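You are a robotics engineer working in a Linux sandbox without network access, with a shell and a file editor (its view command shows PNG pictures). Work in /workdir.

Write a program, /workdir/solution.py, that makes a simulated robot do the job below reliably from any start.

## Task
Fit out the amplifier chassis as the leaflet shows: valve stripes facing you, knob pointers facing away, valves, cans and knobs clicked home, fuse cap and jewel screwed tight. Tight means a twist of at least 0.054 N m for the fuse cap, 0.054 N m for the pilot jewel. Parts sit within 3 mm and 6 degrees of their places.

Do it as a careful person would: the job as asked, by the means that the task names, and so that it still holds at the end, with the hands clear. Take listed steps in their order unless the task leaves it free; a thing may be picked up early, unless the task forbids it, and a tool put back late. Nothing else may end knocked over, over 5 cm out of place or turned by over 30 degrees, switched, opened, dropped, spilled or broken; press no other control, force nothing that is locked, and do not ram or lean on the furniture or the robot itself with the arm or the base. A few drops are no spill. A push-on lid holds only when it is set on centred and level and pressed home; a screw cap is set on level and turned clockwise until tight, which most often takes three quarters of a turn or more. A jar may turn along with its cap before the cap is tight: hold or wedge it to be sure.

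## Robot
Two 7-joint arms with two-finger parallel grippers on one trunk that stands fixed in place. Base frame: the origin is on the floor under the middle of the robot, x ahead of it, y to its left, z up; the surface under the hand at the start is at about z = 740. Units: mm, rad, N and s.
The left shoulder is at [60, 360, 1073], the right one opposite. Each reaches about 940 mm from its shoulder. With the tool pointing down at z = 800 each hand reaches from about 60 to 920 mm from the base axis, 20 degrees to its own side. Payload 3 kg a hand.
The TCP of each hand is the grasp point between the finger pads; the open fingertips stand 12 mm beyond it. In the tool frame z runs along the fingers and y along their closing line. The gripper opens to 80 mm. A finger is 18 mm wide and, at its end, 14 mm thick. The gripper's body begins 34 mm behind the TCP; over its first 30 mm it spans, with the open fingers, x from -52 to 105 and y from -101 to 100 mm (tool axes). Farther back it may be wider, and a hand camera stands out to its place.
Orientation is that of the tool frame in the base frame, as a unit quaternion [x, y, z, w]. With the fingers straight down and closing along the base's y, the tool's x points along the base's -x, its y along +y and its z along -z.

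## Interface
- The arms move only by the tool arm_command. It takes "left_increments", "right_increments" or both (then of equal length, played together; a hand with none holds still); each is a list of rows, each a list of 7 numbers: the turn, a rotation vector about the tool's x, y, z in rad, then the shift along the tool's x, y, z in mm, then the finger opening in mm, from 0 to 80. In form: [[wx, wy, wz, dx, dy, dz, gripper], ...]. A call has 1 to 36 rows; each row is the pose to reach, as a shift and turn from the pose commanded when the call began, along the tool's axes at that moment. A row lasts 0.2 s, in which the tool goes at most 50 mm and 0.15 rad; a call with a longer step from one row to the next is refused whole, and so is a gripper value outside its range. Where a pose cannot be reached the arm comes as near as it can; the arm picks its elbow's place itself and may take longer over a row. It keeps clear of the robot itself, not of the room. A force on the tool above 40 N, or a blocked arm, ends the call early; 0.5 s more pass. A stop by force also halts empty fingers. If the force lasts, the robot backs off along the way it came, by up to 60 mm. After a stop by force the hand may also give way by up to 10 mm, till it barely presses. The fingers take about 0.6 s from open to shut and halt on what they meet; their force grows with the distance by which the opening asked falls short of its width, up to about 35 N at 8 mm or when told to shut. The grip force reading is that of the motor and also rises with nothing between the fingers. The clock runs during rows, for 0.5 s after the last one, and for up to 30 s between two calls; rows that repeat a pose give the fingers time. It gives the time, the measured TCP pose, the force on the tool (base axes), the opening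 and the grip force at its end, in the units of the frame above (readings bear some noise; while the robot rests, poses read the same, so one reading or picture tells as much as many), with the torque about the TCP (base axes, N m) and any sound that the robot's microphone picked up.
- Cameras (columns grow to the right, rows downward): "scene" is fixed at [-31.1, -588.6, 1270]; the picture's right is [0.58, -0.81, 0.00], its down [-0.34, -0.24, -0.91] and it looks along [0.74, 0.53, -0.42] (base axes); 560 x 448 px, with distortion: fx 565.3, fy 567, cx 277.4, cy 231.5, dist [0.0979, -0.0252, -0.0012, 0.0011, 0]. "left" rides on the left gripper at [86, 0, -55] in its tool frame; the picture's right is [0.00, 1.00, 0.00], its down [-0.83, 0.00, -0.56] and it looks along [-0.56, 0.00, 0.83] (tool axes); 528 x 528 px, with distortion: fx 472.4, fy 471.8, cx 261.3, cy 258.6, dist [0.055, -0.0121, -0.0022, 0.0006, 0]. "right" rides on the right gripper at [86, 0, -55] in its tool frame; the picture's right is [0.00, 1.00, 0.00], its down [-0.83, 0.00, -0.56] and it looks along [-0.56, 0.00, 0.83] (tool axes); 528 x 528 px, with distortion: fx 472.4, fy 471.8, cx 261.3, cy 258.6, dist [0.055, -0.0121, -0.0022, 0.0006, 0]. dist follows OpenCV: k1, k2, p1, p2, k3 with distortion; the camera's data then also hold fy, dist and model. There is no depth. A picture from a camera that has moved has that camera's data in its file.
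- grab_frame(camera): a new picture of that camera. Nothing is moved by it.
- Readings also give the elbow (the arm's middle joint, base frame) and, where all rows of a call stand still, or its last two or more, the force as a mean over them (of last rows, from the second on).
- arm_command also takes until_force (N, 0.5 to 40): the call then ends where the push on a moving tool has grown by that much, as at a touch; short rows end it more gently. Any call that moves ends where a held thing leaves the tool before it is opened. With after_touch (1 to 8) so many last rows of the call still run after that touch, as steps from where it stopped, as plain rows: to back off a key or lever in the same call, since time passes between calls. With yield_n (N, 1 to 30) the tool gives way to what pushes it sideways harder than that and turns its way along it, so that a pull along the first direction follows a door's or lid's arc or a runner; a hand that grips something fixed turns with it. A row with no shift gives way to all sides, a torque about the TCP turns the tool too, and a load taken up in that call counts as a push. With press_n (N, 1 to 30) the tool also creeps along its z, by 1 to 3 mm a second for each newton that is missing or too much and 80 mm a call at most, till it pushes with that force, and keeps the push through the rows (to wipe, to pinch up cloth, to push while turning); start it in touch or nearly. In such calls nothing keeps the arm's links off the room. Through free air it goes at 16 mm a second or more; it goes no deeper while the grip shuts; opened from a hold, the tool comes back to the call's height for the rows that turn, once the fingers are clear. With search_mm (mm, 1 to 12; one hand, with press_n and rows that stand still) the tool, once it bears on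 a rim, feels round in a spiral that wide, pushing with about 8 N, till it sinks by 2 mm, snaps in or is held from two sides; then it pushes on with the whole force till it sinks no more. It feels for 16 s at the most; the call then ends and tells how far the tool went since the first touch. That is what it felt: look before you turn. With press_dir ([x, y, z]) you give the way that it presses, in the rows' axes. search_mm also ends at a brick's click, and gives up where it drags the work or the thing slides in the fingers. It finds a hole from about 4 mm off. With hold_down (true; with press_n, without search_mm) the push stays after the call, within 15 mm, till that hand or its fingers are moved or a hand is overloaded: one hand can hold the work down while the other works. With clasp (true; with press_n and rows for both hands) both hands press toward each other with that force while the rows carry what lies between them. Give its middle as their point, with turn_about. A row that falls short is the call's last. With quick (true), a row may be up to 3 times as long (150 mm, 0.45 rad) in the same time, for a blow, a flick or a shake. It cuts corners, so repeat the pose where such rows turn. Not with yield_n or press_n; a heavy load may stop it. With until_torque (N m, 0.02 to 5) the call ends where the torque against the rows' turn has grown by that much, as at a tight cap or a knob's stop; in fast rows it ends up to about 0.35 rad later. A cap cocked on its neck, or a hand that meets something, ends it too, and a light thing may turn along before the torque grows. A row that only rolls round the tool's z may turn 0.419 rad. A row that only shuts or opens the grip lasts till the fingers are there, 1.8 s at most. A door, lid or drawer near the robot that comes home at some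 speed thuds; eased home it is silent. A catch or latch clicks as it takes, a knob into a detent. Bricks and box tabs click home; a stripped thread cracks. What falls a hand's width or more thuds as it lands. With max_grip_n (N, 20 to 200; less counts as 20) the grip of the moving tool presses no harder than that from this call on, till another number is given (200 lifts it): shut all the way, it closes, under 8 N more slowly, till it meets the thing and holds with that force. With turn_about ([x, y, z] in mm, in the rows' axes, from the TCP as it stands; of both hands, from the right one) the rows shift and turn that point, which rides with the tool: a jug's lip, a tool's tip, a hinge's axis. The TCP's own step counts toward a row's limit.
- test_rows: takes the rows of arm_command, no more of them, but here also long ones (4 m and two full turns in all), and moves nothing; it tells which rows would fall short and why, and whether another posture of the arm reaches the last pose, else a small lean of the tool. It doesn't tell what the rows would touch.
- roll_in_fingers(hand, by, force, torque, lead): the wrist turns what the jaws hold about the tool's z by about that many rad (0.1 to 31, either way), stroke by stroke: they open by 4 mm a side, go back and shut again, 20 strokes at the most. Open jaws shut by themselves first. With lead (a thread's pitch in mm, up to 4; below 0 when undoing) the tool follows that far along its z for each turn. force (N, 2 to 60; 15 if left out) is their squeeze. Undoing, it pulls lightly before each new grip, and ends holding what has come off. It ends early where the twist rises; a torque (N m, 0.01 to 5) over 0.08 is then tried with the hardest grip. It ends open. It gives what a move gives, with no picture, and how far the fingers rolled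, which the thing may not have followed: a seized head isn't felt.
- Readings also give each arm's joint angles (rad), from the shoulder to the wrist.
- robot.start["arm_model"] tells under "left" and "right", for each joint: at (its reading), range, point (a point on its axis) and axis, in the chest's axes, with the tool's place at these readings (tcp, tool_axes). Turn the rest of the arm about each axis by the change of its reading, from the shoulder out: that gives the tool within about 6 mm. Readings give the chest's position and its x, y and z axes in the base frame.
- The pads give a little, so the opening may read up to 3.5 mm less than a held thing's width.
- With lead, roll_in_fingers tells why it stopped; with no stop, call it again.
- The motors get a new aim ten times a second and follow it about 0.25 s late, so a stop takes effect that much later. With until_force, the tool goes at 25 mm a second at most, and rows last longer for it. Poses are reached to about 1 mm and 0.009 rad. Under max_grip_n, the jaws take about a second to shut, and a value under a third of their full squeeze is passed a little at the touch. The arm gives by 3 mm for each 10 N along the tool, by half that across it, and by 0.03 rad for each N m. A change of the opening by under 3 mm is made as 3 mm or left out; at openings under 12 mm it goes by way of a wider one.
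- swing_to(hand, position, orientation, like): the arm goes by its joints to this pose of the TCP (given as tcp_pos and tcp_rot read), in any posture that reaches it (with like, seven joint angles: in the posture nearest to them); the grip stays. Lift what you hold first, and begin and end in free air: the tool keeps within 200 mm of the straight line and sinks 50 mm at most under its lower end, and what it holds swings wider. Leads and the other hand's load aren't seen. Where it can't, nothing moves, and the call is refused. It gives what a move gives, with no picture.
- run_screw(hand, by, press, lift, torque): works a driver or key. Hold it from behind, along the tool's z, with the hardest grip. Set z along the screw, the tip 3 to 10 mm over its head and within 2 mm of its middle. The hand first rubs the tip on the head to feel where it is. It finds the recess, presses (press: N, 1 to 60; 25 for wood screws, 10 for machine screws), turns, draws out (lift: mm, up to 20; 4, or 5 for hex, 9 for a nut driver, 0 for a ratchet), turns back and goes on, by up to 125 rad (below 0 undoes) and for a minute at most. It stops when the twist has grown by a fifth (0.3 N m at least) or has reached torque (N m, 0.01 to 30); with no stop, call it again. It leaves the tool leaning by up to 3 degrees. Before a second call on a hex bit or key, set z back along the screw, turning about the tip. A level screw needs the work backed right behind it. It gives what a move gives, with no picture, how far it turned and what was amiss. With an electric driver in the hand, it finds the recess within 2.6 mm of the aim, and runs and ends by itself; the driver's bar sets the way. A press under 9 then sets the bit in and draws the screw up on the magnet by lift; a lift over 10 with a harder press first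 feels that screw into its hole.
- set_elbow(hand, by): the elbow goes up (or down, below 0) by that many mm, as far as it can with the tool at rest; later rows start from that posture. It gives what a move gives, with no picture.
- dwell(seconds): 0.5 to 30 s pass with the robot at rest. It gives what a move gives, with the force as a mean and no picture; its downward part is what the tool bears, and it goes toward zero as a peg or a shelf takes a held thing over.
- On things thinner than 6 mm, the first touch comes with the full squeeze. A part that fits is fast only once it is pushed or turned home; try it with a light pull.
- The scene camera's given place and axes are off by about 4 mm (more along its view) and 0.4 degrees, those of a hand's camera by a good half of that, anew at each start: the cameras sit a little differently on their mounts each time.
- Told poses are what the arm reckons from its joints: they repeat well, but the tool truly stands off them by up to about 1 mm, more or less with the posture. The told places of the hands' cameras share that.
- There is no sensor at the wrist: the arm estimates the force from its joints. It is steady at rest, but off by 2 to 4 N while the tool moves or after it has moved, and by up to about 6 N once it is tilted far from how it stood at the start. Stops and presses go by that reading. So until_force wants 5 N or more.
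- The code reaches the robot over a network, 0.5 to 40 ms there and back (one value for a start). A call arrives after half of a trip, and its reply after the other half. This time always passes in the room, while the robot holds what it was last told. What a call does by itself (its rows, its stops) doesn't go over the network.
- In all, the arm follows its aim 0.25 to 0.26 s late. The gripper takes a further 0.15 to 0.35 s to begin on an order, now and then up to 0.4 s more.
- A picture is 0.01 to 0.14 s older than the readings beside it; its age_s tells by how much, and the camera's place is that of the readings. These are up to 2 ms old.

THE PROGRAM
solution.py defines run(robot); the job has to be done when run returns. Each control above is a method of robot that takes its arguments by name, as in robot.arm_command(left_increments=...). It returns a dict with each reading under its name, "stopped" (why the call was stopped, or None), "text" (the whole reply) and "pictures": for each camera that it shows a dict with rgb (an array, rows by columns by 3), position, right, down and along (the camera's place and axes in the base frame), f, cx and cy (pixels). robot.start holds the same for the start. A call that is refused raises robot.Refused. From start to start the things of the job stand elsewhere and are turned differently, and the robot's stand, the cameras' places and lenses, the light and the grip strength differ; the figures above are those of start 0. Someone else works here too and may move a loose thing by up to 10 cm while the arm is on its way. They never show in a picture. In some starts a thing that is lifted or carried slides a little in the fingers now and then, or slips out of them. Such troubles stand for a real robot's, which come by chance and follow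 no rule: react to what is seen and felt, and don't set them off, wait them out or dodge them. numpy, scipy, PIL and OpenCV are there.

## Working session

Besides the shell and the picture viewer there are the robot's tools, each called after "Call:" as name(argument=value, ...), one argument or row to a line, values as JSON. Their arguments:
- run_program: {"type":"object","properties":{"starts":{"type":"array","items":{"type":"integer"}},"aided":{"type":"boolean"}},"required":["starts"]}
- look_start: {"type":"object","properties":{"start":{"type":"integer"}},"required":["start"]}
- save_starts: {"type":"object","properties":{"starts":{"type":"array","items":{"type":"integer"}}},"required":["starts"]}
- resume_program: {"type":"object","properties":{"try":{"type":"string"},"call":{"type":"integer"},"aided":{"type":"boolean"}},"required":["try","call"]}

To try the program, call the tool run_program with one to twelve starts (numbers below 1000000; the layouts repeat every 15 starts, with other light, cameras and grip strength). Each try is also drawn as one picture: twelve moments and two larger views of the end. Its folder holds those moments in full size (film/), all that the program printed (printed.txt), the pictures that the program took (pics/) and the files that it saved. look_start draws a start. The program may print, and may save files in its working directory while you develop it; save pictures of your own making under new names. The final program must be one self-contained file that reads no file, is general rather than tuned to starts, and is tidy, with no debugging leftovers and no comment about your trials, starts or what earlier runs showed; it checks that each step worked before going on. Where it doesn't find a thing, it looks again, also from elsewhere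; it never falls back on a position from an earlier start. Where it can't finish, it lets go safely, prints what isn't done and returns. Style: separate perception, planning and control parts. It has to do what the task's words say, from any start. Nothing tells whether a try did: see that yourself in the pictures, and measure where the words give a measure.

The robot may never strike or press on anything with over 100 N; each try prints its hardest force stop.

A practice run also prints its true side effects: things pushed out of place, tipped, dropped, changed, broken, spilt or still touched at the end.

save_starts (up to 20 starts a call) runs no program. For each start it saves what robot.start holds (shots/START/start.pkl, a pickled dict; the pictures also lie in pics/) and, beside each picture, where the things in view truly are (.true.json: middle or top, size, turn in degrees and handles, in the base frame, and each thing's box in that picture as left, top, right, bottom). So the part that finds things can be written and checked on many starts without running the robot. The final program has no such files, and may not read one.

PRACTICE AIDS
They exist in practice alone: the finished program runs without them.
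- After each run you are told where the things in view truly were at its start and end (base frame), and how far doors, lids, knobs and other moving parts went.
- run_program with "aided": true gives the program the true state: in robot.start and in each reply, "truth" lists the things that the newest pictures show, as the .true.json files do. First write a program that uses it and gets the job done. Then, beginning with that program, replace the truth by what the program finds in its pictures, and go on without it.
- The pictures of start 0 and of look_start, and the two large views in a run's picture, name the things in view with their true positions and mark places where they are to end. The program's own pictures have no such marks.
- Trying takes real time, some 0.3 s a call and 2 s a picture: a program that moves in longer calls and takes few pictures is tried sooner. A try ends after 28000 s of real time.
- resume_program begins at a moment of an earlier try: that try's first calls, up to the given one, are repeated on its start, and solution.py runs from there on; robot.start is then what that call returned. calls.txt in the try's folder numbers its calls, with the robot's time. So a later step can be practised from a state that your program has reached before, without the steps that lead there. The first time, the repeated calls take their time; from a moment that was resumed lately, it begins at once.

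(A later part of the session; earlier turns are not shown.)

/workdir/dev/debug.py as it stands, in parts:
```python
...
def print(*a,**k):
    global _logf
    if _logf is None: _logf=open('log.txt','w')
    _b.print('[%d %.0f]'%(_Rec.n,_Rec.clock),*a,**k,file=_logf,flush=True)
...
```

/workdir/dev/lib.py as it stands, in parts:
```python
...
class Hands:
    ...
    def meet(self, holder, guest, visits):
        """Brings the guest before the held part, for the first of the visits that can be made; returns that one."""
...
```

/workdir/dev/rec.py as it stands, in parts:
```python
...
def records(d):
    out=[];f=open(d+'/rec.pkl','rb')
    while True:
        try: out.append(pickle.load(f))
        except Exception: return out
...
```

```bash
cd /workdir/dev; cat src/20_model.py; cat src/38_scene.py; cat src/42_grasps.py
```

```text
# =============================================================================
# The hand, the chassis and the parts
# =============================================================================

PAD_MIDDLE = 3.0        # along the tool's z, from the TCP
WIDE_OPEN = 80.0
FLIP = turn(X, 180)
CAMERA = frame_along((-0.562, 0, 0.827), Y, (86, 0, -55))
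HAND_BODY = [
    Solid.box((-20, -102, -105), (20, 102, -34)),
    Solid.box((-52, -16, -76), (-30, 16, -40)),
    Solid(shift(93, 0, -63) @ turn(Y, -34), (13, 13, 13)),
    Solid(shift(53, 0, -79) @ turn(Y, -23), (32, 5, 5)),
    Solid.box((-24, -96, -150), (24, 96, -105)),
    Solid.rod(45, -260, -112),
]
HAND_POINTS = np.concatenate([bunched(s.surface(12 if i < 4 else 30)) for i, s in enumerate(HAND_BODY)])


def fingers(opening):
    """The solids of both fingers, in the tool frame."""
    half = opening / 2
    steps = ((9, 0, 15, -7, 12), (10, 8, 21, -17, -7), (10, 8, 23, -22, -17), (11, 6, 25.5, -34, -22))
    return [Solid.box((-x, side * (half + inner), top), (x, side * (half + outer), tip))
            for side in (-1, 1) for x, inner, outer, top, tip in steps]


# The chassis frame has its origin in the middle of the deck; x points away from the user, y to the left.
MAT_LEVEL, TABLE_LEVEL = -53.0, -65.0
TABLE_HEIGHT = 740.0
SOCKET_TOP, DECK_PRINT = 14.0, -1.2
POWER_SOCKETS = [(62, 84), (62, 28), (62, -28), (62, -84)]
PREAMP_SOCKETS = [(-10, 140), (-10, 60)]
RECTIFIER_SOCKET = (-10, -56)
SOCKETS = POWER_SOCKETS + PREAMP_SOCKETS + [RECTIFIER_SOCKET]
SHAFTS = [(-72, 155), (-72, 97), (-72, 39), (-72, -19)]
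FUSE_HOLDER, LAMP = (-10, -150), (-72, -150)
RINGS = [(114, 255), (42, 255), (-30, 255), (-102, 255), (42, 327), (-30, 327), (-102, 327)]
FUSE_STAND = (31, -245)
TABLE_EDGE = -203.0
TABLE = Solid.box((TABLE_EDGE, -1500, -110), (600, 1500, TABLE_LEVEL))
MAT = Solid.box((-172, -380, TABLE_LEVEL), (358, 380, MAT_LEVEL))
CHASSIS = [Solid.box((-102, -195, MAT_LEVEL), (98, 195, DECK_PRINT))] + [
    Solid.box((x0, side * y0, 0), (x1, side * y1, top))
    for side in (-1, 1) for x0, x1, y0, y1, top in ((46, 77, 123, 187, 65), (33, 91, 130, 180, 55))]
LEAFLET = Solid(shift(156, 0, MAT_LEVEL) @ turn(Y, 27) @ shift(40, 0, 150), (40, 209, 152))
STANDS = [Solid.rod(17.5, MAT_LEVEL, -37, *ring) for ring in RINGS] + [Solid.rod(8, MAT_LEVEL, -41, *FUSE_STAND)]
FITTINGS = ([Solid.rod(17, 0, SOCKET_TOP, *socket) for socket in SOCKETS]
            + [Solid.rod(3, 0, 14, *shaft) for shaft in SHAFTS]
            + [Solid.rod(10, 0, 18, *FUSE_HOLDER), Solid.rod(10, 0, 16, *LAMP)])
FIXTURES = [TABLE, MAT, LEAFLET, *CHASSIS, *STANDS, *FITTINGS]
SUPPORTS = [TABLE, MAT, CHASSIS[0]]


def ground_level(points):
    """The height of the table, the mat or the deck under some points."""
    levels = [np.where(np.all(abs(points - origin(s.pose))[..., :2] < s.half[:2], -1), origin(s.pose)[2] + s.half[2], TABLE_LEVEL)
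              for s in SUPPORTS]
    return np.max(levels, 0)


@dataclass(eq=False)
class Kind:
    """The shape of a part: turned round its z axis, with its bottom at the origin and its mark on +x."""
    name: str
    length: float
    width: float
    body: list          # solids that it takes up
    opaque: list        # solids that hide its own edges
    sides: list         # (radius, height, radius, height, weight) of the lines of its outline
    rims: list          # (radius, height, weight, style) of its circular edges
    paint: list         # (radius, lowest, highest, colour, radius of the outline, weight) of its coloured bands
    crown: float        # the height at which it is held from above
    waists: tuple       # the heights at which it may be held from the side
    family: str = "small"

    def __post_init__(self):
        self.points = bunched(np.concatenate([solid.surface(6) for solid in self.body]))
        self.middle = Z * self.length / 2
        self.profile = np.array([(s.half[0], origin(s.pose)[2] + height) for s in self.body
                                 for height in np.linspace(-s.half[2], s.half[2], int(s.half[2] / 2.5) + 2)])

    def lowest_line(self, poses):
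        """Points along the underside of the part."""
        down = unit(axis(poses) * axis(poses)[..., 2:] - Z)
        return (origin(poses)[..., None, :] + self.profile[:, 1:] * axis(poses)[..., None, :]
                + self.profile[:, :1] * down[..., None, :])


STEP, BRIGHT_LINE, DARK_LINE = 0, 1, -1
BASE_RADIUS, BASE_BOTTOM, BASE_TOP = 15.82, 14.9, 33.6


def valve(name, size, glass, colour):
    shoulder, mica = size - 11.1, glass - 1.8
    return Kind(
        name, size, 2 * max(glass, BASE_RADIUS),
        body=[Solid.rod(10, 0, BASE_BOTTOM), Solid.rod(BASE_RADIUS, BASE_BOTTOM, BASE_TOP),
              Solid.rod(glass, BASE_TOP, size - 6), Solid.rod(glass - 5, size - 6, size)],
        opaque=[Solid.rod(BASE_RADIUS - 0.4, BASE_BOTTOM + 0.3, BASE_TOP - 0.3), Solid.rod(7, 45, size - 17),
                Solid.rod(mica - 1, 45.5, 46.5), Solid.rod(mica - 1, size - 18, size - 17), Solid.rod(8, 3, BASE_BOTTOM),
                Solid.rod(glass - 2, shoulder + 0.5, size - 5), Solid.rod(glass - 0.4, shoulder + 0.2, shoulder + 1)],
        sides=[(BASE_RADIUS, BASE_BOTTOM, BASE_RADIUS, BASE_TOP, 2.0), (glass, 40, glass, shoulder, 0.4),
               (glass - 0.2, shoulder, glass - 3.4, size - 4.5, 0.4), (glass - 3.4, size - 4.5, 6, size - 1, 0.4)],
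        rims=[(BASE_RADIUS, BASE_BOTTOM, 1.5, STEP), (BASE_RADIUS, BASE_TOP, 0.8, STEP), (glass, shoulder, 0.8, STEP),
              (mica, 46.5, 0.8, BRIGHT_LINE), (mica, size - 17.3, 0.8, BRIGHT_LINE)],
        paint=[(BASE_RADIUS, BASE_BOTTOM, BASE_TOP, colour, BASE_RADIUS, 2.0), (glass - 3, 46, size - 3, "grey", glass, 1.0),
               (6, 2, 11, "grey", 10, 0.0)],
        crown=size - (19 if size > 80 else 15), waists=(24, 18, 31, *np.arange(38.0, size - 10, 7)), family="valve")


def drum(name, size, radius, colour, crown, waists, chamfer=0.0, rims=(), family="small"):
    top = size - chamfer
    return Kind(name, size, 2 * radius, body=[Solid.rod(radius, 0, size)],
                opaque=[Solid.rod(radius - 0.3, 0.2, top - 0.2), Solid.rod(radius - chamfer - 0.3, 0.2, size - 0.2)],
                sides=[(radius, 0, radius, top, 1.0)],
                rims=[(radius, 0, 1.0, STEP), (radius - 0.7 * chamfer, size, 1.0, STEP), *rims],
                paint=[(radius, 0, size, colour, radius, 1.0)], crown=crown, waists=waists, family=family)


POWER = valve("power valve", 106.0, 16.4, "dark")
RECTIFIER = valve("rectifier valve", 90.0, 16.4, "orange")
PREAMP = valve("preamp valve", 78.0, 14.35, "red")
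CAN = drum("screening can", 84.6, 20.55, "grey", 68.0, (14, 7, 24, 34, 42.5, 51, 61, 71, 78), 0.3,
           [(20.55, 82.3, 0.8, DARK_LINE), (18.45, 0, 1.0, STEP), (6.8, 84.6, 1.5, STEP)], family="can")
KNOB = drum("pointer knob", 18.0, 11.15, "bright", 13.0, (9, 12, 6), 1.0, [(11.15, 14.0, 0.6, DARK_LINE), (3.3, 0, 2.0, STEP)])
CAP = drum("fuse cap", 25.0, 10.15, "dark", 23.0, (12.5, 17), 0.8, [(10.15, 21.0, 0.6, DARK_LINE), (7.1, 0, 2.0, STEP)])
FUSE = drum("mains fuse", 32.0, 3.0, "slim", 30.0, (6, 26), 0.0, [(3.0, 6.0, 2.0, STEP), (3.0, 26.0, 2.0, STEP)], family="fuse")
JEWEL = Kind("pilot jewel", 20.0, 19.7, body=[Solid.rod(9.9, 0, 12), Solid.rod(8, 12, 20)],
             opaque=[Solid.rod(9.5, 0.2, 11.6), Solid.rod(7, 11, 16), Solid.rod(3.6, 16, 19.8)],
             sides=[(9.85, 0, 9.85, 12, 1.0), (8.9, 12, 7.5, 16.3, 1.0), (7.5, 16.3, 3.8, 20, 1.0)],
             rims=[(9.85, 0, 0.7, STEP), (6.8, 0, 1.0, STEP), (8.9, 12, 1.0, STEP), (3.8, 20, 0.5, STEP)],
             paint=[(8, 12, 19, "red", 8.5, 1.0), (9.8, 0, 12, "grey", 9.8, 0.3)], crown=12.0, waists=(7, 10))
KINDS = [POWER, RECTIFIER, PREAMP, CAN, FUSE, JEWEL, CAP, KNOB]


MARKED = (POWER, RECTIFIER, PREAMP, KNOB)


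CLICKED, DROPPED, SCREWED = "clicked", "dropped", "screwed"


@dataclass(eq=False)
class Seat:
    """Where a part is to end, and how it gets home."""
    kind: Kind
    pose: np.ndarray
    fastening: str
    entry: float        # how far above its end the part first meets the chassis
    catch: float        # how far above its end it comes to rest, at most, once it has found its way in
    play: float         # how far off centre it still finds its way in

    def __str__(self):
        return f"{self.kind.name} at ({origin(self.pose)[0]:.0f}, {origin(self.pose)[1]:.0f})"


FACING_USER = turn(Z, 180)
THREAD_PITCH, THREAD_TURN = 1.5, 720
VALVES = [(POWER, POWER_SOCKETS), (RECTIFIER, [RECTIFIER_SOCKET]), (PREAMP, PREAMP_SOCKETS)]
SEATS = ([Seat(kind, shift(x, y) @ FACING_USER, CLICKED, 14, 12.3, 1.3) for kind, sockets in VALVES for x, y in sockets]
         + [Seat(CAN, shift(x, y), CLICKED, 78, 12, 1.3) for x, y in PREAMP_SOCKETS]
         + [Seat(FUSE, shift(*FUSE_HOLDER, -1), DROPPED, 19, 10, 0.7), Seat(JEWEL, shift(*LAMP, 3), SCREWED, 13, 6, 1.2),
            Seat(CAP, shift(*FUSE_HOLDER, 10.5), SCREWED, 21, 6, 1.2)]
         + [Seat(KNOB, shift(x, y, 1), CLICKED, 13, 10, 1.2) for x, y in SHAFTS])


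# =============================================================================
# Perception: what is known of the bench
# =============================================================================

@dataclass(eq=False)
class Part:
    """A part at a pose or, while it is held, at a grip (its pose in the tool frame)."""
    kind: Kind
    pose: np.ndarray
    grip: np.ndarray = None
    marked: bool = False        # whether its mark has been seen; if not, +x is where it most likely is
    unseen: np.ndarray = field(default_factory=lambda: np.ones(len(AZIMUTHS), bool))

    def solids(self, pose=None):
        return [solid.at(self.pose if pose is None else pose) for solid in self.kind.body]

    @property
    def middle(self):
        return apply(self.pose, self.kind.middle)

    def roll(self, degrees):
        self.pose = self.pose @ turn(Z, degrees)
        self.grip = None if self.grip is None else self.grip @ turn(Z, degrees)
        self.unseen = np.roll(self.unseen, -int(round(degrees)))

    def read_mark(self, views):
        """Turns the part's frame to its mark if the views show it, and tells whether they do."""
        if self.kind not in MARKED:
            return False
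        found = [(find_pointer if self.kind is KNOB else find_stripe)(self.pose, view) for view in views]
        azimuth, squarely, _ = max(found, key=lambda f: f[1])
        examined = np.any([f[2] for f in found], 0)
        if azimuth is not None:
            self.marked, self.unseen = True, abs(wrap(AZIMUTHS - azimuth)) < 20
            self.roll(azimuth)
            return True
        self.unseen &= ~examined
        if not self.unseen.any():
            self.marked, self.unseen = False, ~examined
        if not self.marked and self.unseen.any() and not self.unseen.all():
            depth = ndimage.distance_transform_edt(np.tile(self.unseen, 3))[len(AZIMUTHS):-len(AZIMUTHS)]
            self.roll(AZIMUTHS[depth.argmax()])
        return False


class Scene:
    """The loose parts, the fitted ones and the clutter."""

    BEYOND = [Solid.box((362, -1500, -110), (600, 1500, 400))] + [
        Solid.box((TABLE_EDGE, side * 600, -110), (600, side * 1500, 20)) for side in (-1, 1)]

    def __init__(self):
        self.loose, self.fitted, self.clutter = [], {}, Clutter()

    def installed(self):
        return [solid for part in self.fitted.values() for solid in part.solids()]

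    def obstacles(self, *without):
        loose = [solid for part in self.loose if part not in without for solid in part.solids()]
        return FIXTURES + self.BEYOND + self.clutter.footprints + self.installed() + loose

    def around(self, seat):
        """The obstacles to a hand at a seat: all but what the part goes on to."""
        return [solid for solid in self.obstacles() if length(solid.bounds.mean(0)[:2] - origin(seat.pose)[:2]) > 1]

    def outstanding(self, kind):
        return sum(seat.kind is kind and seat not in self.fitted for seat in SEATS)

    def missing(self):
        """How many parts are neither fitted nor known to lie somewhere."""
        return len(SEATS) - len(self.fitted) - len(self.loose)

    def update(self, views, survey=False):
        """Takes in what the views show: finds anew the parts that they cover and keeps the rest."""
        def covered(part):
            spine = apply(part.pose, np.linspace(0.1, 0.9, 5)[:, None] * Z * part.kind.length) + Z * part.kind.width / 3
            return survey or max(view.shows(spine).mean() for view in views) > 0.9

        expected = [part for part in self.loose if covered(part)]
        kept = [part for part in self.loose if part not in expected]
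        colours = [Colours(view) for view in views]
        for colour in colours:
            colour.explain([solid for part in kept for solid in part.solids()] + self.installed())
        counts = {kind: self.outstanding(kind) for kind in KINDS}
        sightings = find_parts(colours, counts, expected, survey)
        fresh = [Part(sighting.kind, sighting.pose) for sighting in sightings]
        fresh = [part for part in fresh if covered(part) and all(overlap(part, other) < 11 for other in kept)]
        for kind in KINDS:
            surplus = sum(part.kind is kind for part in fresh + kept) - counts[kind]
            for _ in range(surplus):
                newcomers = [p for p in fresh if p.kind is kind]
                kept.remove(min((p for p in kept if p.kind is kind), key=lambda p: min(length(p.middle - n.middle) for n in newcomers)))
        self.loose = kept + fresh
        self.clutter.update(colours, self.loose)
        return fresh


# =============================================================================
# Planning: grasps
# =============================================================================

STANDOFF = 50.0
PLAY = 12.0             # by how much the jaws are wider than a part when they come or go


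def hand_room(tools, opening, obstacles, enough=12.0, floor=0.0):
    """Clearance of a hand at tool poses, its body needing more than its fingers; exact only above the floor."""
    room = clearance(tools, finger_points(round(opening)), obstacles, enough)
    left = room > floor
    room[left] = np.minimum(room[left], clearance(tools[left], HAND_POINTS, obstacles, enough + 1) - 1)
    return room


def approach_room(tools, opening, obstacles, enough=12.0, floor=0.0):
    """Clearance of a hand on its straight way in to tool poses."""
    room = np.full(len(tools), enough)
    for back in (0, 10, 22, 36, STANDOFF):
        left = room > floor
        room[left] = np.minimum(room[left], hand_room(tools[left] @ shift(z=-back), opening, obstacles, enough, floor))
    return room


def outside_hand(kind, grasps):
    return grasps[clearance(grasps, HAND_POINTS, kind.body) > 4]


@cache
def final_grasps(kind):
    """Grasps in which a part can be fitted, and the hand's camera sees its mark."""
    if kind is KNOB:
        return grasp_poses(*grid([kind.crown], (0, -12, 12, -20), np.arange(0, 360, 15)))
    rolls = (0, -12, 12, -25, 25, -38, 38) if kind in MARKED else np.arange(0, 360, 30)
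    grasps = grasp_poses(*grid([kind.crown], [0], rolls))
    return np.r_[grasps, upended(kind, np.eye(4)) @ grasps] if kind is FUSE else grasps


def is_final(kind, grasp):
    """Whether a grasp is near enough to a final one."""
    station = apply(grasp, Z * PAD_MIDDLE)[2] - kind.crown
    pitch, roll = np.degrees(np.arctan2([-grasp[2, 0], grasp[0, 1]], [-grasp[2, 2], -grasp[1, 1]]))
    return -12 < station < 8 and (-26 if kind is KNOB else -15) < pitch < 16 and (kind.family != "valve" or abs(roll) < 50)


def plan_seating(arm, seat, grip, obstacles, floor=0.5):
    """The tool pose that best puts a part so gripped on its seat, and how far it can be screwed from there; or None."""
    yaws = np.zeros(1) if seat.kind in MARKED else np.arange(360.0, 0.0, -5.0)
    tools = seat.pose @ turn(Z, yaws) @ inverse(grip)
    room = hand_room(tools, seat.kind.width + (PLAY if seat.fastening == SCREWED else 8), obstacles, 8)
    if room.max() < floor or not is_final(seat.kind, inverse(grip)):
        return None
    joints, strain = postures(arm, tools, obstacles, shift(z=seat.entry + 25) @ tools)
    costs = np.where(room > floor, strain + 5 / np.maximum(room, floor), np.inf)
    for stroke in (120, 90, 60, 30) if seat.fastening == SCREWED else (0,):
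        window = (np.arange(len(yaws))[:, None] + np.arange(stroke // 5 + 1)) % len(yaws)
        smooth = abs(np.diff(joints[window], axis=1)).max((1, 2), initial=0) < 0.5
        worst = np.where(smooth, costs[window].max(1), np.inf)
        if worst.min() < (4 if stroke > 30 else np.inf):
            return tools[worst.argmin()], stroke
    return None


def share_part(kind, held, visits):
    """Clearance between a hand that holds a part and then leaves, and another that comes to each of some grasps."""
    opening = kind.width + PLAY
    room = approach_room(visits, opening, hand_solids(held, opening), floor=2)
    for back in (20, STANDOFF):
        left = room > 2
        room[left] = np.minimum(room[left], hand_room(visits[left], opening, hand_solids(held @ shift(z=-back), opening), floor=2))
    return room


@cache
def relay_grasps(kind):
    """Grasps in which a long part is passed on (the final ones first), and which pairs of them go together."""
    rolls, foot = np.arange(0, 360, 45), kind.waists[0]
    others = [grasp_poses(*grid([kind.crown], (0, -90), rolls)), grasp_poses(*grid([foot], (90, 135, 180), rolls))]
    grasps = np.concatenate([final_grasps(kind), outside_hand(kind, np.concatenate(others))])
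    return grasps, np.array([share_part(kind, grasp, grasps) > 3 for grasp in grasps])


def upright_attitudes(kind, grasp):
    """Tilts and poses in which a hand can leave a part on the ground so that it comes to stand."""
    righting = unit(np.cross(axis(grasp), -Z))
    for tilt in (0, 10, 20) if kind.family == "small" else (0,):
        tilted = turn(righting, tilt)
        tilted = shift(z=-kind.lowest_line(tilted)[:, 2].min()) @ tilted
        if angle_between(axis(tilted @ grasp), -Z) < 58 and apply(tilted @ grasp, hand_points(kind.width + PLAY))[..., 2].min() > 1:
            yield tilt, tilted


def lying_attitudes(kind, grasp):
    """Tilts and poses in which a hand can lay a part down, if need be with one end raised."""
    lying = inverse(frame_along((0.3 * grasp[:3, 0] - axis(grasp)) * [1, 1, 0], Z, kind.middle))
    for tilt in (0, 12, 24):
        tilted = turn(Y, tilt * np.sign(axis(grasp)[2])) @ lying
        tilted = shift(z=-kind.lowest_line(tilted)[:, 2].min()) @ tilted
        if apply(tilted @ grasp, HAND_POINTS)[..., 2].min() > 3:
            yield tilt, tilted


class Routes:
    """For one seat: which final grasps each arm can use, and how many handovers other grasps are from them."""

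    def __init__(self, arms, seat, obstacles):
        self.kind, finals = seat.kind, final_grasps(seat.kind)
        tried = finals if seat.kind in MARKED else finals[:1]
        self.usable = {arm.side: np.resize([bool(plan_seating(arm, seat, inverse(grasp), obstacles, 2)) for grasp in tried], len(finals))
                       for arm in arms}
        self.by_hand = seat.kind.family != "small"
        if self.by_hand:
            self.grasps, pairs = relay_grasps(seat.kind)
            self.steps = {side: np.r_[np.where(usable, 0.0, np.inf), np.full(len(self.grasps) - len(finals), np.inf)]
                          for side, usable in self.usable.items()}
            for side, other in [("left", "right"), ("right", "left")] * 3:
                self.steps[side] = np.minimum(self.steps[side], 1 + np.where(pairs, self.steps[other], np.inf).min(1))

    def visits(self, guest, held):
        """Grasps for the guest to take over a held part, the best first, and the handovers that they cost."""
        room = share_part(self.kind, held, self.grasps)
        cost = np.where(room > 3, 1 + self.steps[guest.side] + 1 / np.maximum(room, 3), np.inf) + np.arange(len(room)) / 1000
        order = np.argsort(cost)[:np.isfinite(cost).sum()]
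        return self.grasps[order], cost[order]

    def effort(self, arm, guest, part, grasp):
        """Roughly how many changes of grip lie between picking a part in this grasp and fitting it."""
        known, askew = part.marked or self.kind not in MARKED, gap(final_grasps(self.kind), grasp)[1]
        if known and is_final(self.kind, grasp) and self.usable[arm.side][askew.argmin()]:
            return askew.min() / 20
        if not self.by_hand:
            changes = [first + tilt / 20 for first, attitudes in ((1.5, upright_attitudes), (4, lying_attitudes))
                       for tilt, _ in itertools.islice(attitudes(self.kind, grasp), 1)]
            return min(changes, default=9)
        guesses = [0] if known else (0, 50, -50)
        return np.mean([min(self.visits(guest, turn(Z, -guess) @ grasp)[1].min(initial=9), 9) for guess in guesses])


def pick_grasps(part, skews):
    """Grasps from above for a part as it lies or stands, and how much less sure each is than the best.

    Jaws that come skewed turn the part square to themselves as they shut."""
    kind = part.kind
    up = inverse(part.pose)[:3, :3] @ Z
    facing_up = np.degrees(np.arctan2(up[1], up[0]))
    if kind.family == "small":
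        pitches, backs = (12, 20, 28, 36, 44, 52, 62, 75, 90, 105, 120), (0, 2.5, 5.5)
    else:
        pitches, backs = (30, 45, 60, 75, 90, 105, 120, 135), (0, 3, 6.9 if kind is FUSE else 5.5)
    if stands(part.pose):
        rolls = np.arange(0, 360, 30 if kind in (CAP, JEWEL) else 15)
        stations, pitches = [kind.crown, kind.crown + 5, *[w for w in kind.waists if w > 40]], [0, *pitches[:6]]
    else:
        rolls, stations = facing_up + np.arange(-40, 41, 10), kind.waists
    station, pitch, roll, back, skew, mirrored = grid(stations, pitches, rolls, backs, skews, (0, 1))
    grasps = grasp_poses(station, pitch * (1 - 2 * mirrored), roll + 180 * mirrored) @ shift(z=-back) @ turn(Z, skew)
    if on_its_head(part.pose):
        grasps = upended(kind, np.eye(4)) @ grasps
    lean = angle_between(axis(part.pose @ grasps), -Z)
    sideways = np.degrees(np.arcsin(np.clip(abs((part.pose @ grasps)[:, 2, 1]), 0, 1)))
    overhang = np.maximum(abs(station - kind.length / 2) - (kind.length / 2 - 14), 0) * (kind.length > 60)
    doubt = back / 3.5 + abs(skew) / 8 + (lean / 50) ** 2 + sideways / 25 + overhang / 6 + 0.8 * (stands(part.pose) & (station > kind.crown))
    keep = (lean < 62) & ~((pitch == 0) & (mirrored == 1)) & ~(stands(part.pose) & (station + back > kind.crown + 6.5))
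    keep[keep] = clearance(grasps[keep], HAND_POINTS, kind.body) > 4
    return grasps[keep], doubt[keep]


@dataclass
class Pick:
    arm: object
    part: Part
    grasp: np.ndarray
    opening: float
    cost: float
    effort: float


def clear_grasps(part, obstacles, skews=(0,)):
    """The grasps for which the hand has room, the surest first, with their openings and costs."""
    grasps, doubt = pick_grasps(part, skews)
    tools = part.pose @ grasps
    ground = [solid for solid in obstacles if solid in (TABLE, MAT)]
    others = [solid for solid in obstacles if solid not in ground and solid.distance(part.middle[None])[0] < 330]
    shuts = clearance(tools, finger_points(round(part.kind.width)), others + ground, 1) > 0
    costs, openings = np.full(len(grasps), np.inf), np.zeros(len(grasps))
    for play in (14, 9, 5):
        opening, left = part.kind.width + play, np.flatnonzero(shuts & (costs > doubt + 6 / (play / 2)))
        above = hand_room(tools[left], opening, ground, 4)
        left, above = left[above > 0.6], above[above > 0.6]
        room = np.minimum(approach_room(tools[left], opening, others, 7, 0.8), play / 2 - 11 * abs(grasps[left, 2, 1]))
        cost = np.where(room > 0.8, doubt[left] + 6 / np.maximum(room, 0.8) + 1 / (above + 0.5), np.inf)
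        better = cost < costs[left]
        costs[left[better]], openings[left[better]] = cost[better], opening
    order = np.argsort(costs)[:np.isfinite(costs).sum()]
    return grasps[order], openings[order], costs[order]


def plan_pick(arms, part, obstacles, effort):
    """The best way for either arm to pick a part up, or None."""
    found = clear_grasps(part, obstacles)
    if found[2].min(initial=np.inf) > 7 and not stands(part.pose):
        found = clear_grasps(part, obstacles, (0, -12, 12))
    grasps, openings, costs = (column[:250] for column in found)
    if not len(grasps):
        return None
    tools, best = part.pose @ grasps, None
    for arm, guest in (arms, arms[::-1]):
        total = costs + 0.6 * postures(arm, tools, obstacles, tools @ shift(z=-STANDOFF), shift(z=STANDOFF) @ tools)[1]
        for i in np.argsort(total)[:None if part.kind.family == "small" else 60]:
            if total[i] < (best.cost if best else np.inf):
                changes = effort(arm, guest, part, grasps[i])
                if best is None or total[i] + 1.2 * changes < best.cost:
                    best = Pick(arm, part, grasps[i], openings[i], total[i] + 1.2 * changes, changes)
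    return best
```

```bash
cd /workdir/dev; cat src/44_moves.py; cat src/10_geometry.py; cat state.py; cat calls.py; cat lg.sh
```

```text
# =============================================================================
# Planning: lifting, dragging and setting down
# =============================================================================

def inset(points, level):
    """How far points lie inside the outline of what has its top at this level."""
    support = min(SUPPORTS, key=lambda solid: abs(origin(solid.pose)[2] + solid.half[2] - level))
    return (support.half[:2] - abs(points - origin(support.pose))[..., :2]).min(-1)


def plan_lift(arm, obstacles):
    """The way up for a part just taken: straight, but out from under what overhangs it and in from the table's edge."""
    part, (distances, headings, heights) = arm.part, grid((0, 20, 40, 70), np.arange(0, 360, 30), (7, 22))
    keep = ((distances > 0) | (headings == 0)) & ((heights > 20) | ~stands(part.pose) | (part.kind.family == "small"))
    asides, out = circle(distances[keep, None], headings[keep]), heights[keep, None] * Z
    corners = np.stack([0 * out, out, asides + out + 8 * Z, asides + 70 * Z], 1)
    ways = shift(*np.moveaxis(corners, -1, 0)) @ arm.pose
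    legs = blend(ways[:, 1:3, None], ways[:, 2:, None], np.linspace(0, 1, 7))
    room, overhead = (clearance(legs.reshape(-1, 4, 4), moving_points(arm), solids, 10).reshape(legs.shape[:3])
                      for solids in (obstacles, [LEAFLET]))
    squeeze = np.maximum(min(room[0, 0, 0] - 1, 4) - room.min((1, 2)), 0) + np.maximum(4 - overhead[:, 1].min(1), 0)
    brink = np.maximum(TABLE_EDGE + 100 - (part.middle + asides)[:, 0], 0)
    order = np.argsort(length(asides) / 25 + out[:, 2] / 50 + 3 * squeeze + brink / 10)
    return next((ways[i] for i in order if arm.chain.follow(np.concatenate([ways[i, :1], *legs[i]]), arm.joints) is not None), ways[0])


def free_drags(part, obstacles):
    """Moves (along and across its axis) that a part can make on the ground, the shortest first, and their frame."""
    about = frame_along(Z, axis(part.pose), part.middle)
    distances, level, moves = np.arange(0.0, 170.0, 4.0), ground_level(part.middle), []
    for direction in circle(1, np.add.outer((0, 180), (0, -7, 7, -15, 15, -30, 30, -60, 60, 90)).ravel()):
        steps = distances[:, None] * (about[:3, :3] @ direction)
        room = clearance(shift(*(steps + 2.5 * Z).T) @ part.pose, part.kind.points, obstacles, 5)
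        inside = inset(part.middle + steps, level)
        free = np.logical_and.accumulate((room > min(room[0], 0) - 1.5) & (inside > min(inside[0], 18) - 1))
        moves += [distances[i] * direction for i in (3, 5, 8, 11, 15, 20, 26, 33, 42) if free[i]]
    return sorted(moves, key=lambda move: length(move * [1, 1.6, 0])), about


def plan_drag(arms, part, obstacles):
    """How to drag a part with the shut fingers to where it can be picked: an arm and tool poses, or None.

    Across its axis the part rolls, and goes half as far as the fingers: so it is moved only a little at a time."""
    moves, about = free_drags(part, obstacles)
    best_cost, best = np.inf, None
    for move in moves:
        cost = length(move) / 25
        if cost > best_cost - 1.5:
            break
        cost += clear_grasps(Part(part.kind, shift(*about[:3, :3] @ move) @ part.pose), obstacles)[2].min(initial=np.inf)
        if cost < best_cost:
            whole = move * min(1, 13 / max(abs(move[1]), 1e-6))
            strokes = (plan_drag_stroke(arms, part, about, share * whole, obstacles) for share in (1, 0.6, 0.3) if share * length(whole) > 9)
            stroke = next(filter(None, strokes), None)
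            best_cost, best = (cost, stroke) if stroke else (best_cost, best)
    return best


def plan_drag_stroke(arms, part, about, move, obstacles):
    """The arm that best drags a part by this move, and its poses at the start and at the end; or None."""
    shares = np.array([0, -0.25, 0.25, *(part.kind is FUSE) * [-0.45, 0.45, -0.6, 0.6]])
    offset, yaw, lean = grid(shares * part.kind.length, np.arange(0, 360, 15), (0, -20, 20))
    spots = apply(part.pose, part.kind.middle + offset[:, None] * Z) + Z * part.kind.width / 2 - about[:3, 1] * move[1] / 2
    starts = shift(*spots.T) @ turn(Z, yaw) @ turn(Y, lean) @ FLIP @ shift(z=-12)
    travel = about[:3, :3] @ (move * [1, 2, 0])
    room = np.min([hand_room(shift(*travel * done) @ starts, 0, obstacles) for done in np.linspace(0, 1, 5)], 0)
    cost = 12 / np.maximum(room, 0.1) + abs(offset) / 15 + abs(lean) / 20
    best_cost, best, starts, cost = np.inf, None, starts[room > 2], cost[room > 2]
    for arm in arms if len(starts) else ():
        total = cost + postures(arm, starts, obstacles, shift(z=STANDOFF) @ starts, shift(*travel) @ starts)[1]
        if total.min() < best_cost:
            best_cost, best = total.min(), (arm, starts[total.argmin()], shift(*travel) @ starts[total.argmin()])
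    return best


def resting_poses(part, obstacles):
    """Ways to leave the held part, the handiest first: upright if the grip allows it, lying, or with one end raised.

    Each is a stack of poses in the open, with their costs."""
    kind, tool = part.kind, inverse(part.grip)
    others = [solid for solid in obstacles if solid not in (TABLE, MAT)]
    spots = np.stack(grid(np.arange(-140, 221, 20), np.arange(-340, 341, 20), [MAT_LEVEL]), -1)
    spots = spots[cloud_clearance(spots[:, None] + 12 * Z, others, 50) > kind.width / 2 + 12]
    yaws = turn(Z, np.arange(0, 360, 30))

    def spread(attitude):
        poses = (shift(*spots.T)[:, None] @ yaws @ attitude).reshape(-1, 4, 4)
        room = np.minimum(clearance(poses, kind.points, others, 70), inset(apply(poses, [0 * Z, kind.length * Z]), MAT_LEVEL).min(1) + 5)
        return poses[room > 12], 40 / room[room > 12]

    for _, attitude in upright_attitudes(kind, tool):
        holders = holder_poses(kind)
        if len(holders):
            holders = holders[clearance(shift(z=18) @ holders, kind.points, obstacles) > 1]
            yield (holders[:, None] @ yaws).reshape(-1, 4, 4), np.zeros(len(yaws) * len(holders))
        else:
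            yield spread(attitude)
    for _, attitude in lying_attitudes(kind, tool):
        yield spread(attitude)


def plan_set_down(arm, arms, obstacles, effort):
    """The pose at which the held part is best left to be picked up again (if effort is given), or None."""
    part, others = arm.part, [solid for solid in obstacles if solid not in (TABLE, MAT)]
    for poses, costs in resting_poses(part, obstacles):
        tools = poses @ inverse(part.grip)
        clear = clearance(tools, HAND_POINTS, [TABLE, MAT], 6) > 3
        clear[clear] = clearance(tools[clear], finger_points(round(part.kind.width + PLAY)), [MAT], 2) > -4
        clear[clear] = approach_room(tools[clear], part.kind.width + PLAY, others, floor=5) > 5
        if clear.any():
            poses, tools = poses[clear], tools[clear]
            costs = costs[clear] + postures(arm, tools, obstacles, shift(z=STANDOFF) @ tools, tools @ shift(z=-STANDOFF))[1]
            if np.isfinite(costs).any():
                return best_to_pick(part, poses, costs, arms, obstacles, effort) if effort else poses[costs.argmin()]
    return None


def best_to_pick(part, poses, costs, arms, obstacles, effort):
    """Of some cheap and unlike poses for a part, the one from which it is best picked up again."""
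    best_cost, best = np.inf, None
    for _ in range(12):
        i = costs.argmin()
        if not np.isfinite(costs[i]) or best_cost < 4:
            break
        pick = plan_pick(arms, Part(part.kind, poses[i], marked=part.marked), obstacles, effort)
        total = pick.cost + 2 * pick.effort if pick else 50
        if total < best_cost:
            best_cost, best = total, poses[i]
        distances, angles = gap(poses[i], poses)
        costs = np.where(angles < 50, costs + np.where(distances < 120, np.inf, 3), costs)
    return best

# =============================================================================
# Geometry
# =============================================================================

X, Y, Z = np.eye(3)


def length(vectors):
    return np.linalg.norm(vectors, axis=-1)


def unit(vectors):
    vectors = np.asarray(vectors, float)
    return vectors / np.maximum(length(vectors), 1e-9)[..., None]


def wrap(degrees):
    return (degrees + 180) % 360 - 180


def angle_between(a, b):
    return np.degrees(np.arccos(np.clip(np.sum(unit(a) * unit(b), -1), -1, 1)))


def grid(*values):
    """Every combination of the values, as one flat array for each argument."""
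    return [g.ravel().astype(float) for g in np.meshgrid(*values, indexing="ij")]


def rotation(vectors):
    """Rotation matrices of rotation vectors (rad)."""
    vectors = np.array(vectors, float)
    return Rotation.from_rotvec(vectors.reshape(-1, 3)).as_matrix().reshape(vectors.shape + (3,))


def rotation_vector(poses):
    """Rotation vectors (rad) of poses or rotation matrices."""
    matrices = np.array(poses[..., :3, :3])
    return Rotation.from_matrix(matrices.reshape(-1, 3, 3)).as_rotvec().reshape(matrices.shape[:-1])


def frame(axes, origin):
    axes, origin = np.asarray(axes, float), np.asarray(origin, float)
    pose = np.zeros(np.broadcast_shapes(axes.shape[:-2], origin.shape[:-1]) + (4, 4))
    pose[..., :3, :3], pose[..., :3, 3], pose[..., 3, 3] = axes, origin, 1
    return pose


def frame_along(z_axis, x_hint, origin):
    """The pose with this z axis whose x axis is nearest to the hint."""
    z_axis, x_hint = np.broadcast_arrays(unit(z_axis), x_hint)
    y_axis = unit(np.cross(z_axis, x_hint + np.array([1e-6, 2e-6, 0])))
    return frame(np.stack([np.cross(y_axis, z_axis), y_axis, z_axis], -1), origin)


def shift(x=0.0, y=0.0, z=0.0):
    return frame(np.eye(3), np.stack(np.broadcast_arrays(x, y, z), -1))


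def turn(axis, degrees):
    return frame(rotation(np.radians(degrees)[..., None] * axis), np.zeros(3))


def nudge(six):
    """The pose of a shift (first three numbers) and a turn (last three, degrees)."""
    six = np.asarray(six, float)
    return frame(rotation(np.radians(six[..., 3:])), six[..., :3])


def inverse(pose):
    axes = np.swapaxes(pose[..., :3, :3], -1, -2)
    return frame(axes, -(axes @ pose[..., :3, 3:])[..., 0])


def apply(pose, points):
    """Points (n x 3, or a single one) carried by a pose or by each of a stack."""
    points = np.asarray(points)
    if points.ndim == 1:
        return pose[..., :3, :3] @ points + pose[..., :3, 3]
    return points @ np.swapaxes(pose[..., :3, :3], -1, -2) + pose[..., None, :3, 3]


def origin(pose):
    return pose[..., :3, 3]


def axis(pose):
    return pose[..., :3, 2]


def heading(pose):
    return np.degrees(np.arctan2(pose[..., 1, 0], pose[..., 0, 0]))


def gap(a, b):
    """How far two poses lie apart: distance and angle."""
    step = inverse(a) @ b
    return length(origin(step)), np.degrees(length(rotation_vector(step)))


def blend(a, b, fractions):
    """Poses on the straight way from a to b."""
    step, fractions = inverse(a) @ b, np.asarray(fractions)[..., None]
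    return a @ frame(rotation(fractions * rotation_vector(step)), fractions * origin(step))


class Solid:
    """A box, or a cylinder along its z axis, given by the pose of its middle and its half sizes."""

    def __init__(self, pose, half, cylinder=False):
        self.pose, self.half, self.cylinder = pose, np.array(half, float), cylinder
        self.back = inverse(pose)
        self.bounds = origin(pose) + np.outer([-1, 1], abs(pose[:3, :3]) @ self.half)

    @classmethod
    def box(cls, low, high):
        low, high = np.array(low, float), np.array(high, float)
        return cls(shift(*(low + high) / 2), abs(high - low) / 2)

    @classmethod
    def rod(cls, radius, bottom, top, x=0.0, y=0.0):
        return cls(shift(x, y, (bottom + top) / 2), (radius, radius, (top - bottom) / 2), True)

    def at(self, pose):
        return Solid(pose @ self.pose, self.half, self.cylinder)

    def distance(self, points):
        """Signed distance of points from the surface."""
        local = abs(points @ self.back[:3, :3].T + self.back[:3, 3])
        if self.cylinder:
            over = [np.hypot(local[..., 0], local[..., 1]) - self.half[0], local[..., 2] - self.half[2]]
        else:
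            over = [local[..., i] - self.half[i] for i in range(3)]
        return np.sqrt(sum(np.maximum(o, 0) ** 2 for o in over)) + np.minimum(np.maximum.reduce(over), 0)

    def blocks(self, eye, points):
        """Which points the solid hides from an eye."""
        start = apply(self.back, eye)
        way = points @ self.back[:3, :3].T + self.back[:3, 3] - start + 1e-9
        enter, leave = np.zeros(way.shape[:-1]), np.ones(way.shape[:-1])
        for i in (2,) if self.cylinder else (0, 1, 2):
            a, b = (-self.half[i] - start[i]) / way[..., i], (self.half[i] - start[i]) / way[..., i]
            enter, leave = np.maximum(enter, np.minimum(a, b)), np.minimum(leave, np.maximum(a, b))
        if self.cylinder:
            square = np.sum(way[..., :2] ** 2, -1)
            middle = -(way[..., :2] @ start[:2]) / square
            root = np.sqrt(np.maximum(middle ** 2 - (start[:2] @ start[:2] - self.half[0] ** 2) / square, 0))
            enter, leave = np.maximum(enter, middle - root), np.minimum(leave, middle + root)
        return enter < leave

    def surface(self, spacing):
        """Points spread over the surface."""
        ticks = [np.linspace(-h, h, int(np.ceil(2 * h / spacing)) + 1) for h in self.half]
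        if self.cylinder:
            count = max(int(2 * np.pi * self.half[0] / spacing), 8)
            angles, heights = grid(np.arange(count) * 2 * np.pi / count, ticks[2])
            points = np.c_[self.half[0] * np.cos(angles), self.half[0] * np.sin(angles), heights]
            points = np.r_[points, [Z * self.half[2], -Z * self.half[2]]]
        else:
            points = np.stack(grid(*ticks), -1)
            points = points[np.any(abs(points) > self.half - 1e-6, axis=1)]
        return apply(self.pose, points)


def bunched(points, size=24):
    """Points sorted into bunches of neighbours (bunches x size x 3)."""
    if len(points) <= size:
        return np.resize(points, (1, size, 3))
    points = points[np.argsort(points[:, np.ptp(points, axis=0).argmax()])]
    half = size * ((len(points) + size - 1) // size // 2)
    return np.r_[bunched(points[:half]), bunched(points[half:])]


def nearby(solids, middles, halves):
    """Each solid that may reach into some of a stack of boxes, and the indices of those boxes."""
    bounds = np.reshape([solid.bounds for solid in solids], (-1, 2, 3, 1))
    near = np.all((bounds[:, 0] < (middles + halves).T) & (bounds[:, 1] > (middles - halves).T), 1)
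    return [(solids[i], np.flatnonzero(near[i])) for i in np.flatnonzero(near.any(1))]


def cloud_clearance(clouds, solids, reach):
    """For each of some small clouds of points, its least distance (up to reach) from the solids."""
    least, low, high = np.full(len(clouds), float(reach)), clouds.min(1), clouds.max(1)
    for solid, near in nearby(solids, (low + high) / 2, (high - low) / 2 + reach):
        least[near] = np.minimum(least[near], solid.distance(clouds[near]).min(1))
    return least


def clearance(poses, bunches, solids, reach=40.0):
    """For each pose, the least distance (up to reach) of the bunched points that it carries from the solids."""
    if len(poses) > 600:
        return np.concatenate([clearance(some, bunches, solids, reach) for some in np.array_split(poses, len(poses) // 300)])
    middles, points = bunches.mean(1), bunches.reshape(-1, 3).T.copy()
    radii, low, high = length(bunches - middles[:, None]).max(1), points.min(1), points.max(1)
    least = np.full(len(poses), float(reach))
    for solid, near in nearby(solids, apply(poses, (low + high) / 2), abs(poses[:, :3, :3]) @ (high - low) / 2 + reach):
        rough = solid.distance(apply(poses[near], middles))
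        pose, bunch = np.nonzero(rough - radii < np.minimum(least[near], (rough + radii).min(1))[:, None])
        if len(pose):
            np.minimum.at(least, near[pose], solid.distance(apply(poses[near[pose]], bunches[bunch])).min(1))
    return least

from rv import *
import types
def state(run,n):
    """arms and scene as at the last view at or before call n"""
    R=records('/workdir/runs/'+run); r=types.SimpleNamespace(start=R[0][2]); b=Bench(r); S=run_shots(run); k=0; last=None
    for name,kw,d in R[1:]:
        if 'refused' in d: continue
        k+=1
        if name=='arm_command':
            last=d
            for a in b.arms:
                if a.side+'_increments' in kw: a.jaws=kw[a.side+'_increments'][-1][6]
        if k==n: break
    s=S[max(m for m in S if m<=n)]
    for a in b.arms:
        own=S[max(m for m in S if m<=max(n,60) and S[m].side==a.side)]
        a.reading=last; a.reckon_from(inverse(own.base)); a.mount=own.mount; a.mat_tone=own.mat_tone
        for side,name,grip,pose in s.held:
            if side==a.side: a.part=Part(KN[name],a.pose@grip,grip,True)
    b.scene=Scene(); b.scene.loose=[Part(KN[k],p) for k,p in s.loose]; b.scene.fitted={SEATS[i]:Part(SEATS[i].kind,SEATS[i].pose) for i in s.fitted}
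    return b
def oname(s):
    if isinstance(s,Footprint): return 'clut%d'%(s.top-TABLE_LEVEL)
    for n,l in (('table',[TABLE]),('mat',[MAT]),('leaf',[LEAFLET]),('chas',CHASSIS),('ring',STANDS),('fit',FITTINGS),('beyond',Scene.BEYOND)):
        if any(s is x for x in l): return n
    return 'solid%s'%origin(s.pose).round().tolist()
from rec import *
import sys
from scipy.spatial.transform import Rotation
R=[r for r in records('/workdir/runs/'+sys.argv[1]) if 'refused' not in r[2]]
for a in sys.argv[2:]:
  lo,hi=map(int,a.split('-'))
  for n in range(lo,hi+1):
    name,kw,r=R[n]
    if name!='arm_command': print(n,name); continue
    side='left' if 'left_increments' in kw else 'right'; rows=kw[side+'_increments']
    print(n,'%.1f'%r['clock'],side[0],len(rows),np.round(rows[-1],2).tolist(),{k:v for k,v in kw.items() if 'incr' not in k and k!='press_dir'},'->',r[side+'_tcp_pos'],'F',r[side+'_force'],'T',r[side+'_wrist_torque'],'op',r[side+'_opening'],(r['stopped'] or '')[:25],[l for l in r['text'].split('\n') if l.startswith(('heard','the '))] or '')
  print()
# log lines of a run between two call numbers: bash lg.sh 012_start103 100 120 [all]
awk -v lo=$2 -v hi=$3 '{n=substr($1,2)+0} n>=lo && n<=hi' /workdir/runs/$1/log.txt | { if [ -z "$4" ]; then grep -v "   mine"; else cat; fi; } | uniq -f2 | sed 's/np.float64//g' | cut -c1-170 | head -${5:-60}
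```

```bash
cd /workdir/dev; cat rec.py | head -30; cat > t_meet.py <<'EOF'
from rec import *
import glob,os,re,collections
rows=[];ok=[]
for d in sorted(glob.glob('/workdir/runs/01[3-7]_*')):
    try: R=records(d)
    except Exception as e: print(d,e); continue
    n=0
    for name,kw,r in R[1:]:
        if 'refused' in r: 
            print(os.path.basename(d),n,'REFUSED',name,str(r['refused'])[:150]); continue
        n+=1
        if name not in('arm_command','set_elbow'): continue
        side=kw.get('hand') or ('left' if 'left_increments' in kw else 'right')
        o='left' if side=='right' else 'right'
        lines=[l for l in r['text'].split('\n') if 'meet' in l or 'short' in l or 'cannot' in l]
        rec=(os.path.basename(d),n,name,side,r[side+'_joint angles'],r[side+'_elbow'],r[side+'_tcp_pos'],r[o+'_joint angles'],r[o+'_elbow'],r[o+'_tcp_pos'],lines)
        (rows if any('meet' in l for l in lines) else ok).append(rec)
import pickle; pickle.dump((rows,ok),open('/workdir/tmp/meet.pkl','wb'))
last=None
for r in rows:
    if last and last[0]==r[0] and r[1]-last[1]<4 and r[0].endswith('131') and r[1]>505: last=r; continue
    last=r
    print(r[0],r[1],r[2],r[3][0],np.round(r[4],2).tolist(),'el',np.round(r[5]).tolist(),'tcp',np.round(r[6]).tolist(),'| other el',np.round(r[8]).tolist(),np.round(r[9]).tolist(),r[10][0][:110])
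EOF
OMP_NUM_THREADS=1 python3 t_meet.py 2>&1 | cut -c1-330 | head -60
```

```text
import pickle,glob,cv2,numpy as np,os,re
np.set_printoptions(precision=2,suppress=True,linewidth=200)
def records(d):
    out=[];f=open(d+'/rec.pkl','rb')
    while True:
        try: out.append(pickle.load(f))
        except Exception: return out
def shots(d,load=True):
    """every grabbed picture: dict(pic, cam, reading, truth, file)"""
    files=[f for f in sorted(glob.glob(d+'/pics/*.png'),key=lambda f:int(os.path.basename(f).split('_')[0])) if not os.path.basename(f).startswith('000_')]
    out=[];last=None;n=0
    for name,kw,r in records(d):
        if 'refused' in r: continue
        if name!='start': n+=1
        if name=='grab_frame':
            c=kw['camera']; f=files[len(out)]; assert c in f,(f,c)
            p=dict(r['pictures'][c])
            if load: p['rgb']=cv2.imread(f)[:,:,::-1].copy()
            out.append(dict(pic=p,cam=c,reading=last,truth=r.get('truth'),file=f,n=n))
        elif 'clock' in r: last=r
    return out
def tcp(r,side):
    from scipy.spatial.transform import Rotation
    T=np.eye(4);T[:3,:3]=Rotation.from_quat(r[side+'_tcp_rot']).as_matrix();T[:3,3]=r[side+'_tcp_pos'];return T
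def told(p):
    R=np.c_[p['right'],p['down'],p['along']];u,_,v=np.linalg.svd(R);T=np.eye(4);T[:3,:3]=u@v;T[:3,3]=p['position'];return T
def save(f,rgb): cv2.imwrite(f,np.ascontiguousarray(np.clip(rgb,0,255).astype(np.uint8)[:,:,::-1]))
def tile(ims,cols):
    H=max(i.shape[0] for i in ims);W=max(i.shape[1] for i in ims)
    ims=[cv2.copyMakeBorder(np.clip(i,0,255).astype(np.uint8),0,H-i.shape[0],0,W-i.shape[1],0) for i in ims]
013_start103 3 REFUSED view 1
013_start103 5 REFUSED view 1
013_start103 7 REFUSED view 1
013_start103 9 REFUSED view 1
013_start103 11 REFUSED view 1
013_start103 13 REFUSED view 1
013_start103 15 REFUSED view 1
013_start103 17 REFUSED view 1
013_start103 19 REFUSED view 1
013_start103 21 REFUSED view 1
013_start103 23 REFUSED view 1
013_start103 25 REFUSED view 1
013_start103 28 REFUSED view 1
013_start103 30 REFUSED view 1
013_start103 32 REFUSED view 1
013_start103 34 REFUSED view 1
013_start103 36 REFUSED view 1
013_start103 38 REFUSED view 1
013_start103 40 REFUSED view 1
013_start103 42 REFUSED view 1
013_start103 44 REFUSED view 1
013_start103 46 REFUSED view 1
013_start103 48 REFUSED view 1
013_start103 51 REFUSED view 1
013_start103 53 REFUSED view 1
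013_start103 57 REFUSED view 1
013_start103 64 REFUSED view 1
013_start103 66 REFUSED view 1
013_start103 72 REFUSED view 1
013_start103 76 REFUSED view 1
013_start103 80 REFUSED view 1
013_start103 83 REFUSED view 1
013_start103 90 REFUSED view 1
013_start103 92 REFUSED view 1
013_start103 195 REFUSED view 1
013_start103 198 REFUSED view 1
013_start103 200 REFUSED view 1
013_start103 203 REFUSED view 1
013_start103 210 REFUSED view 1
013_start103 212 REFUSED view 1
013_start103 219 REFUSED view 1
013_start103 226 REFUSED view 1
013_start103 354 REFUSED view 1
013_start104 3 REFUSED view 1
013_start104 5 REFUSED view 1
013_start104 7 REFUSED view 1
013_start104 9 REFUSED view 1
013_start104 11 REFUSED view 1
013_start104 13 REFUSED view 1
013_start104 15 REFUSED view 1
013_start104 17 REFUSED view 1
013_start104 19 REFUSED view 1
013_start104 21 REFUSED view 1
013_start104 23 REFUSED view 1
013_start104 25 REFUSED view 1
013_start104 28 REFUSED view 1
013_start104 30 REFUSED view 1
013_start104 32 REFUSED view 1
013_start104 34 REFUSED view 1
013_start104 36 REFUSED view 1
```

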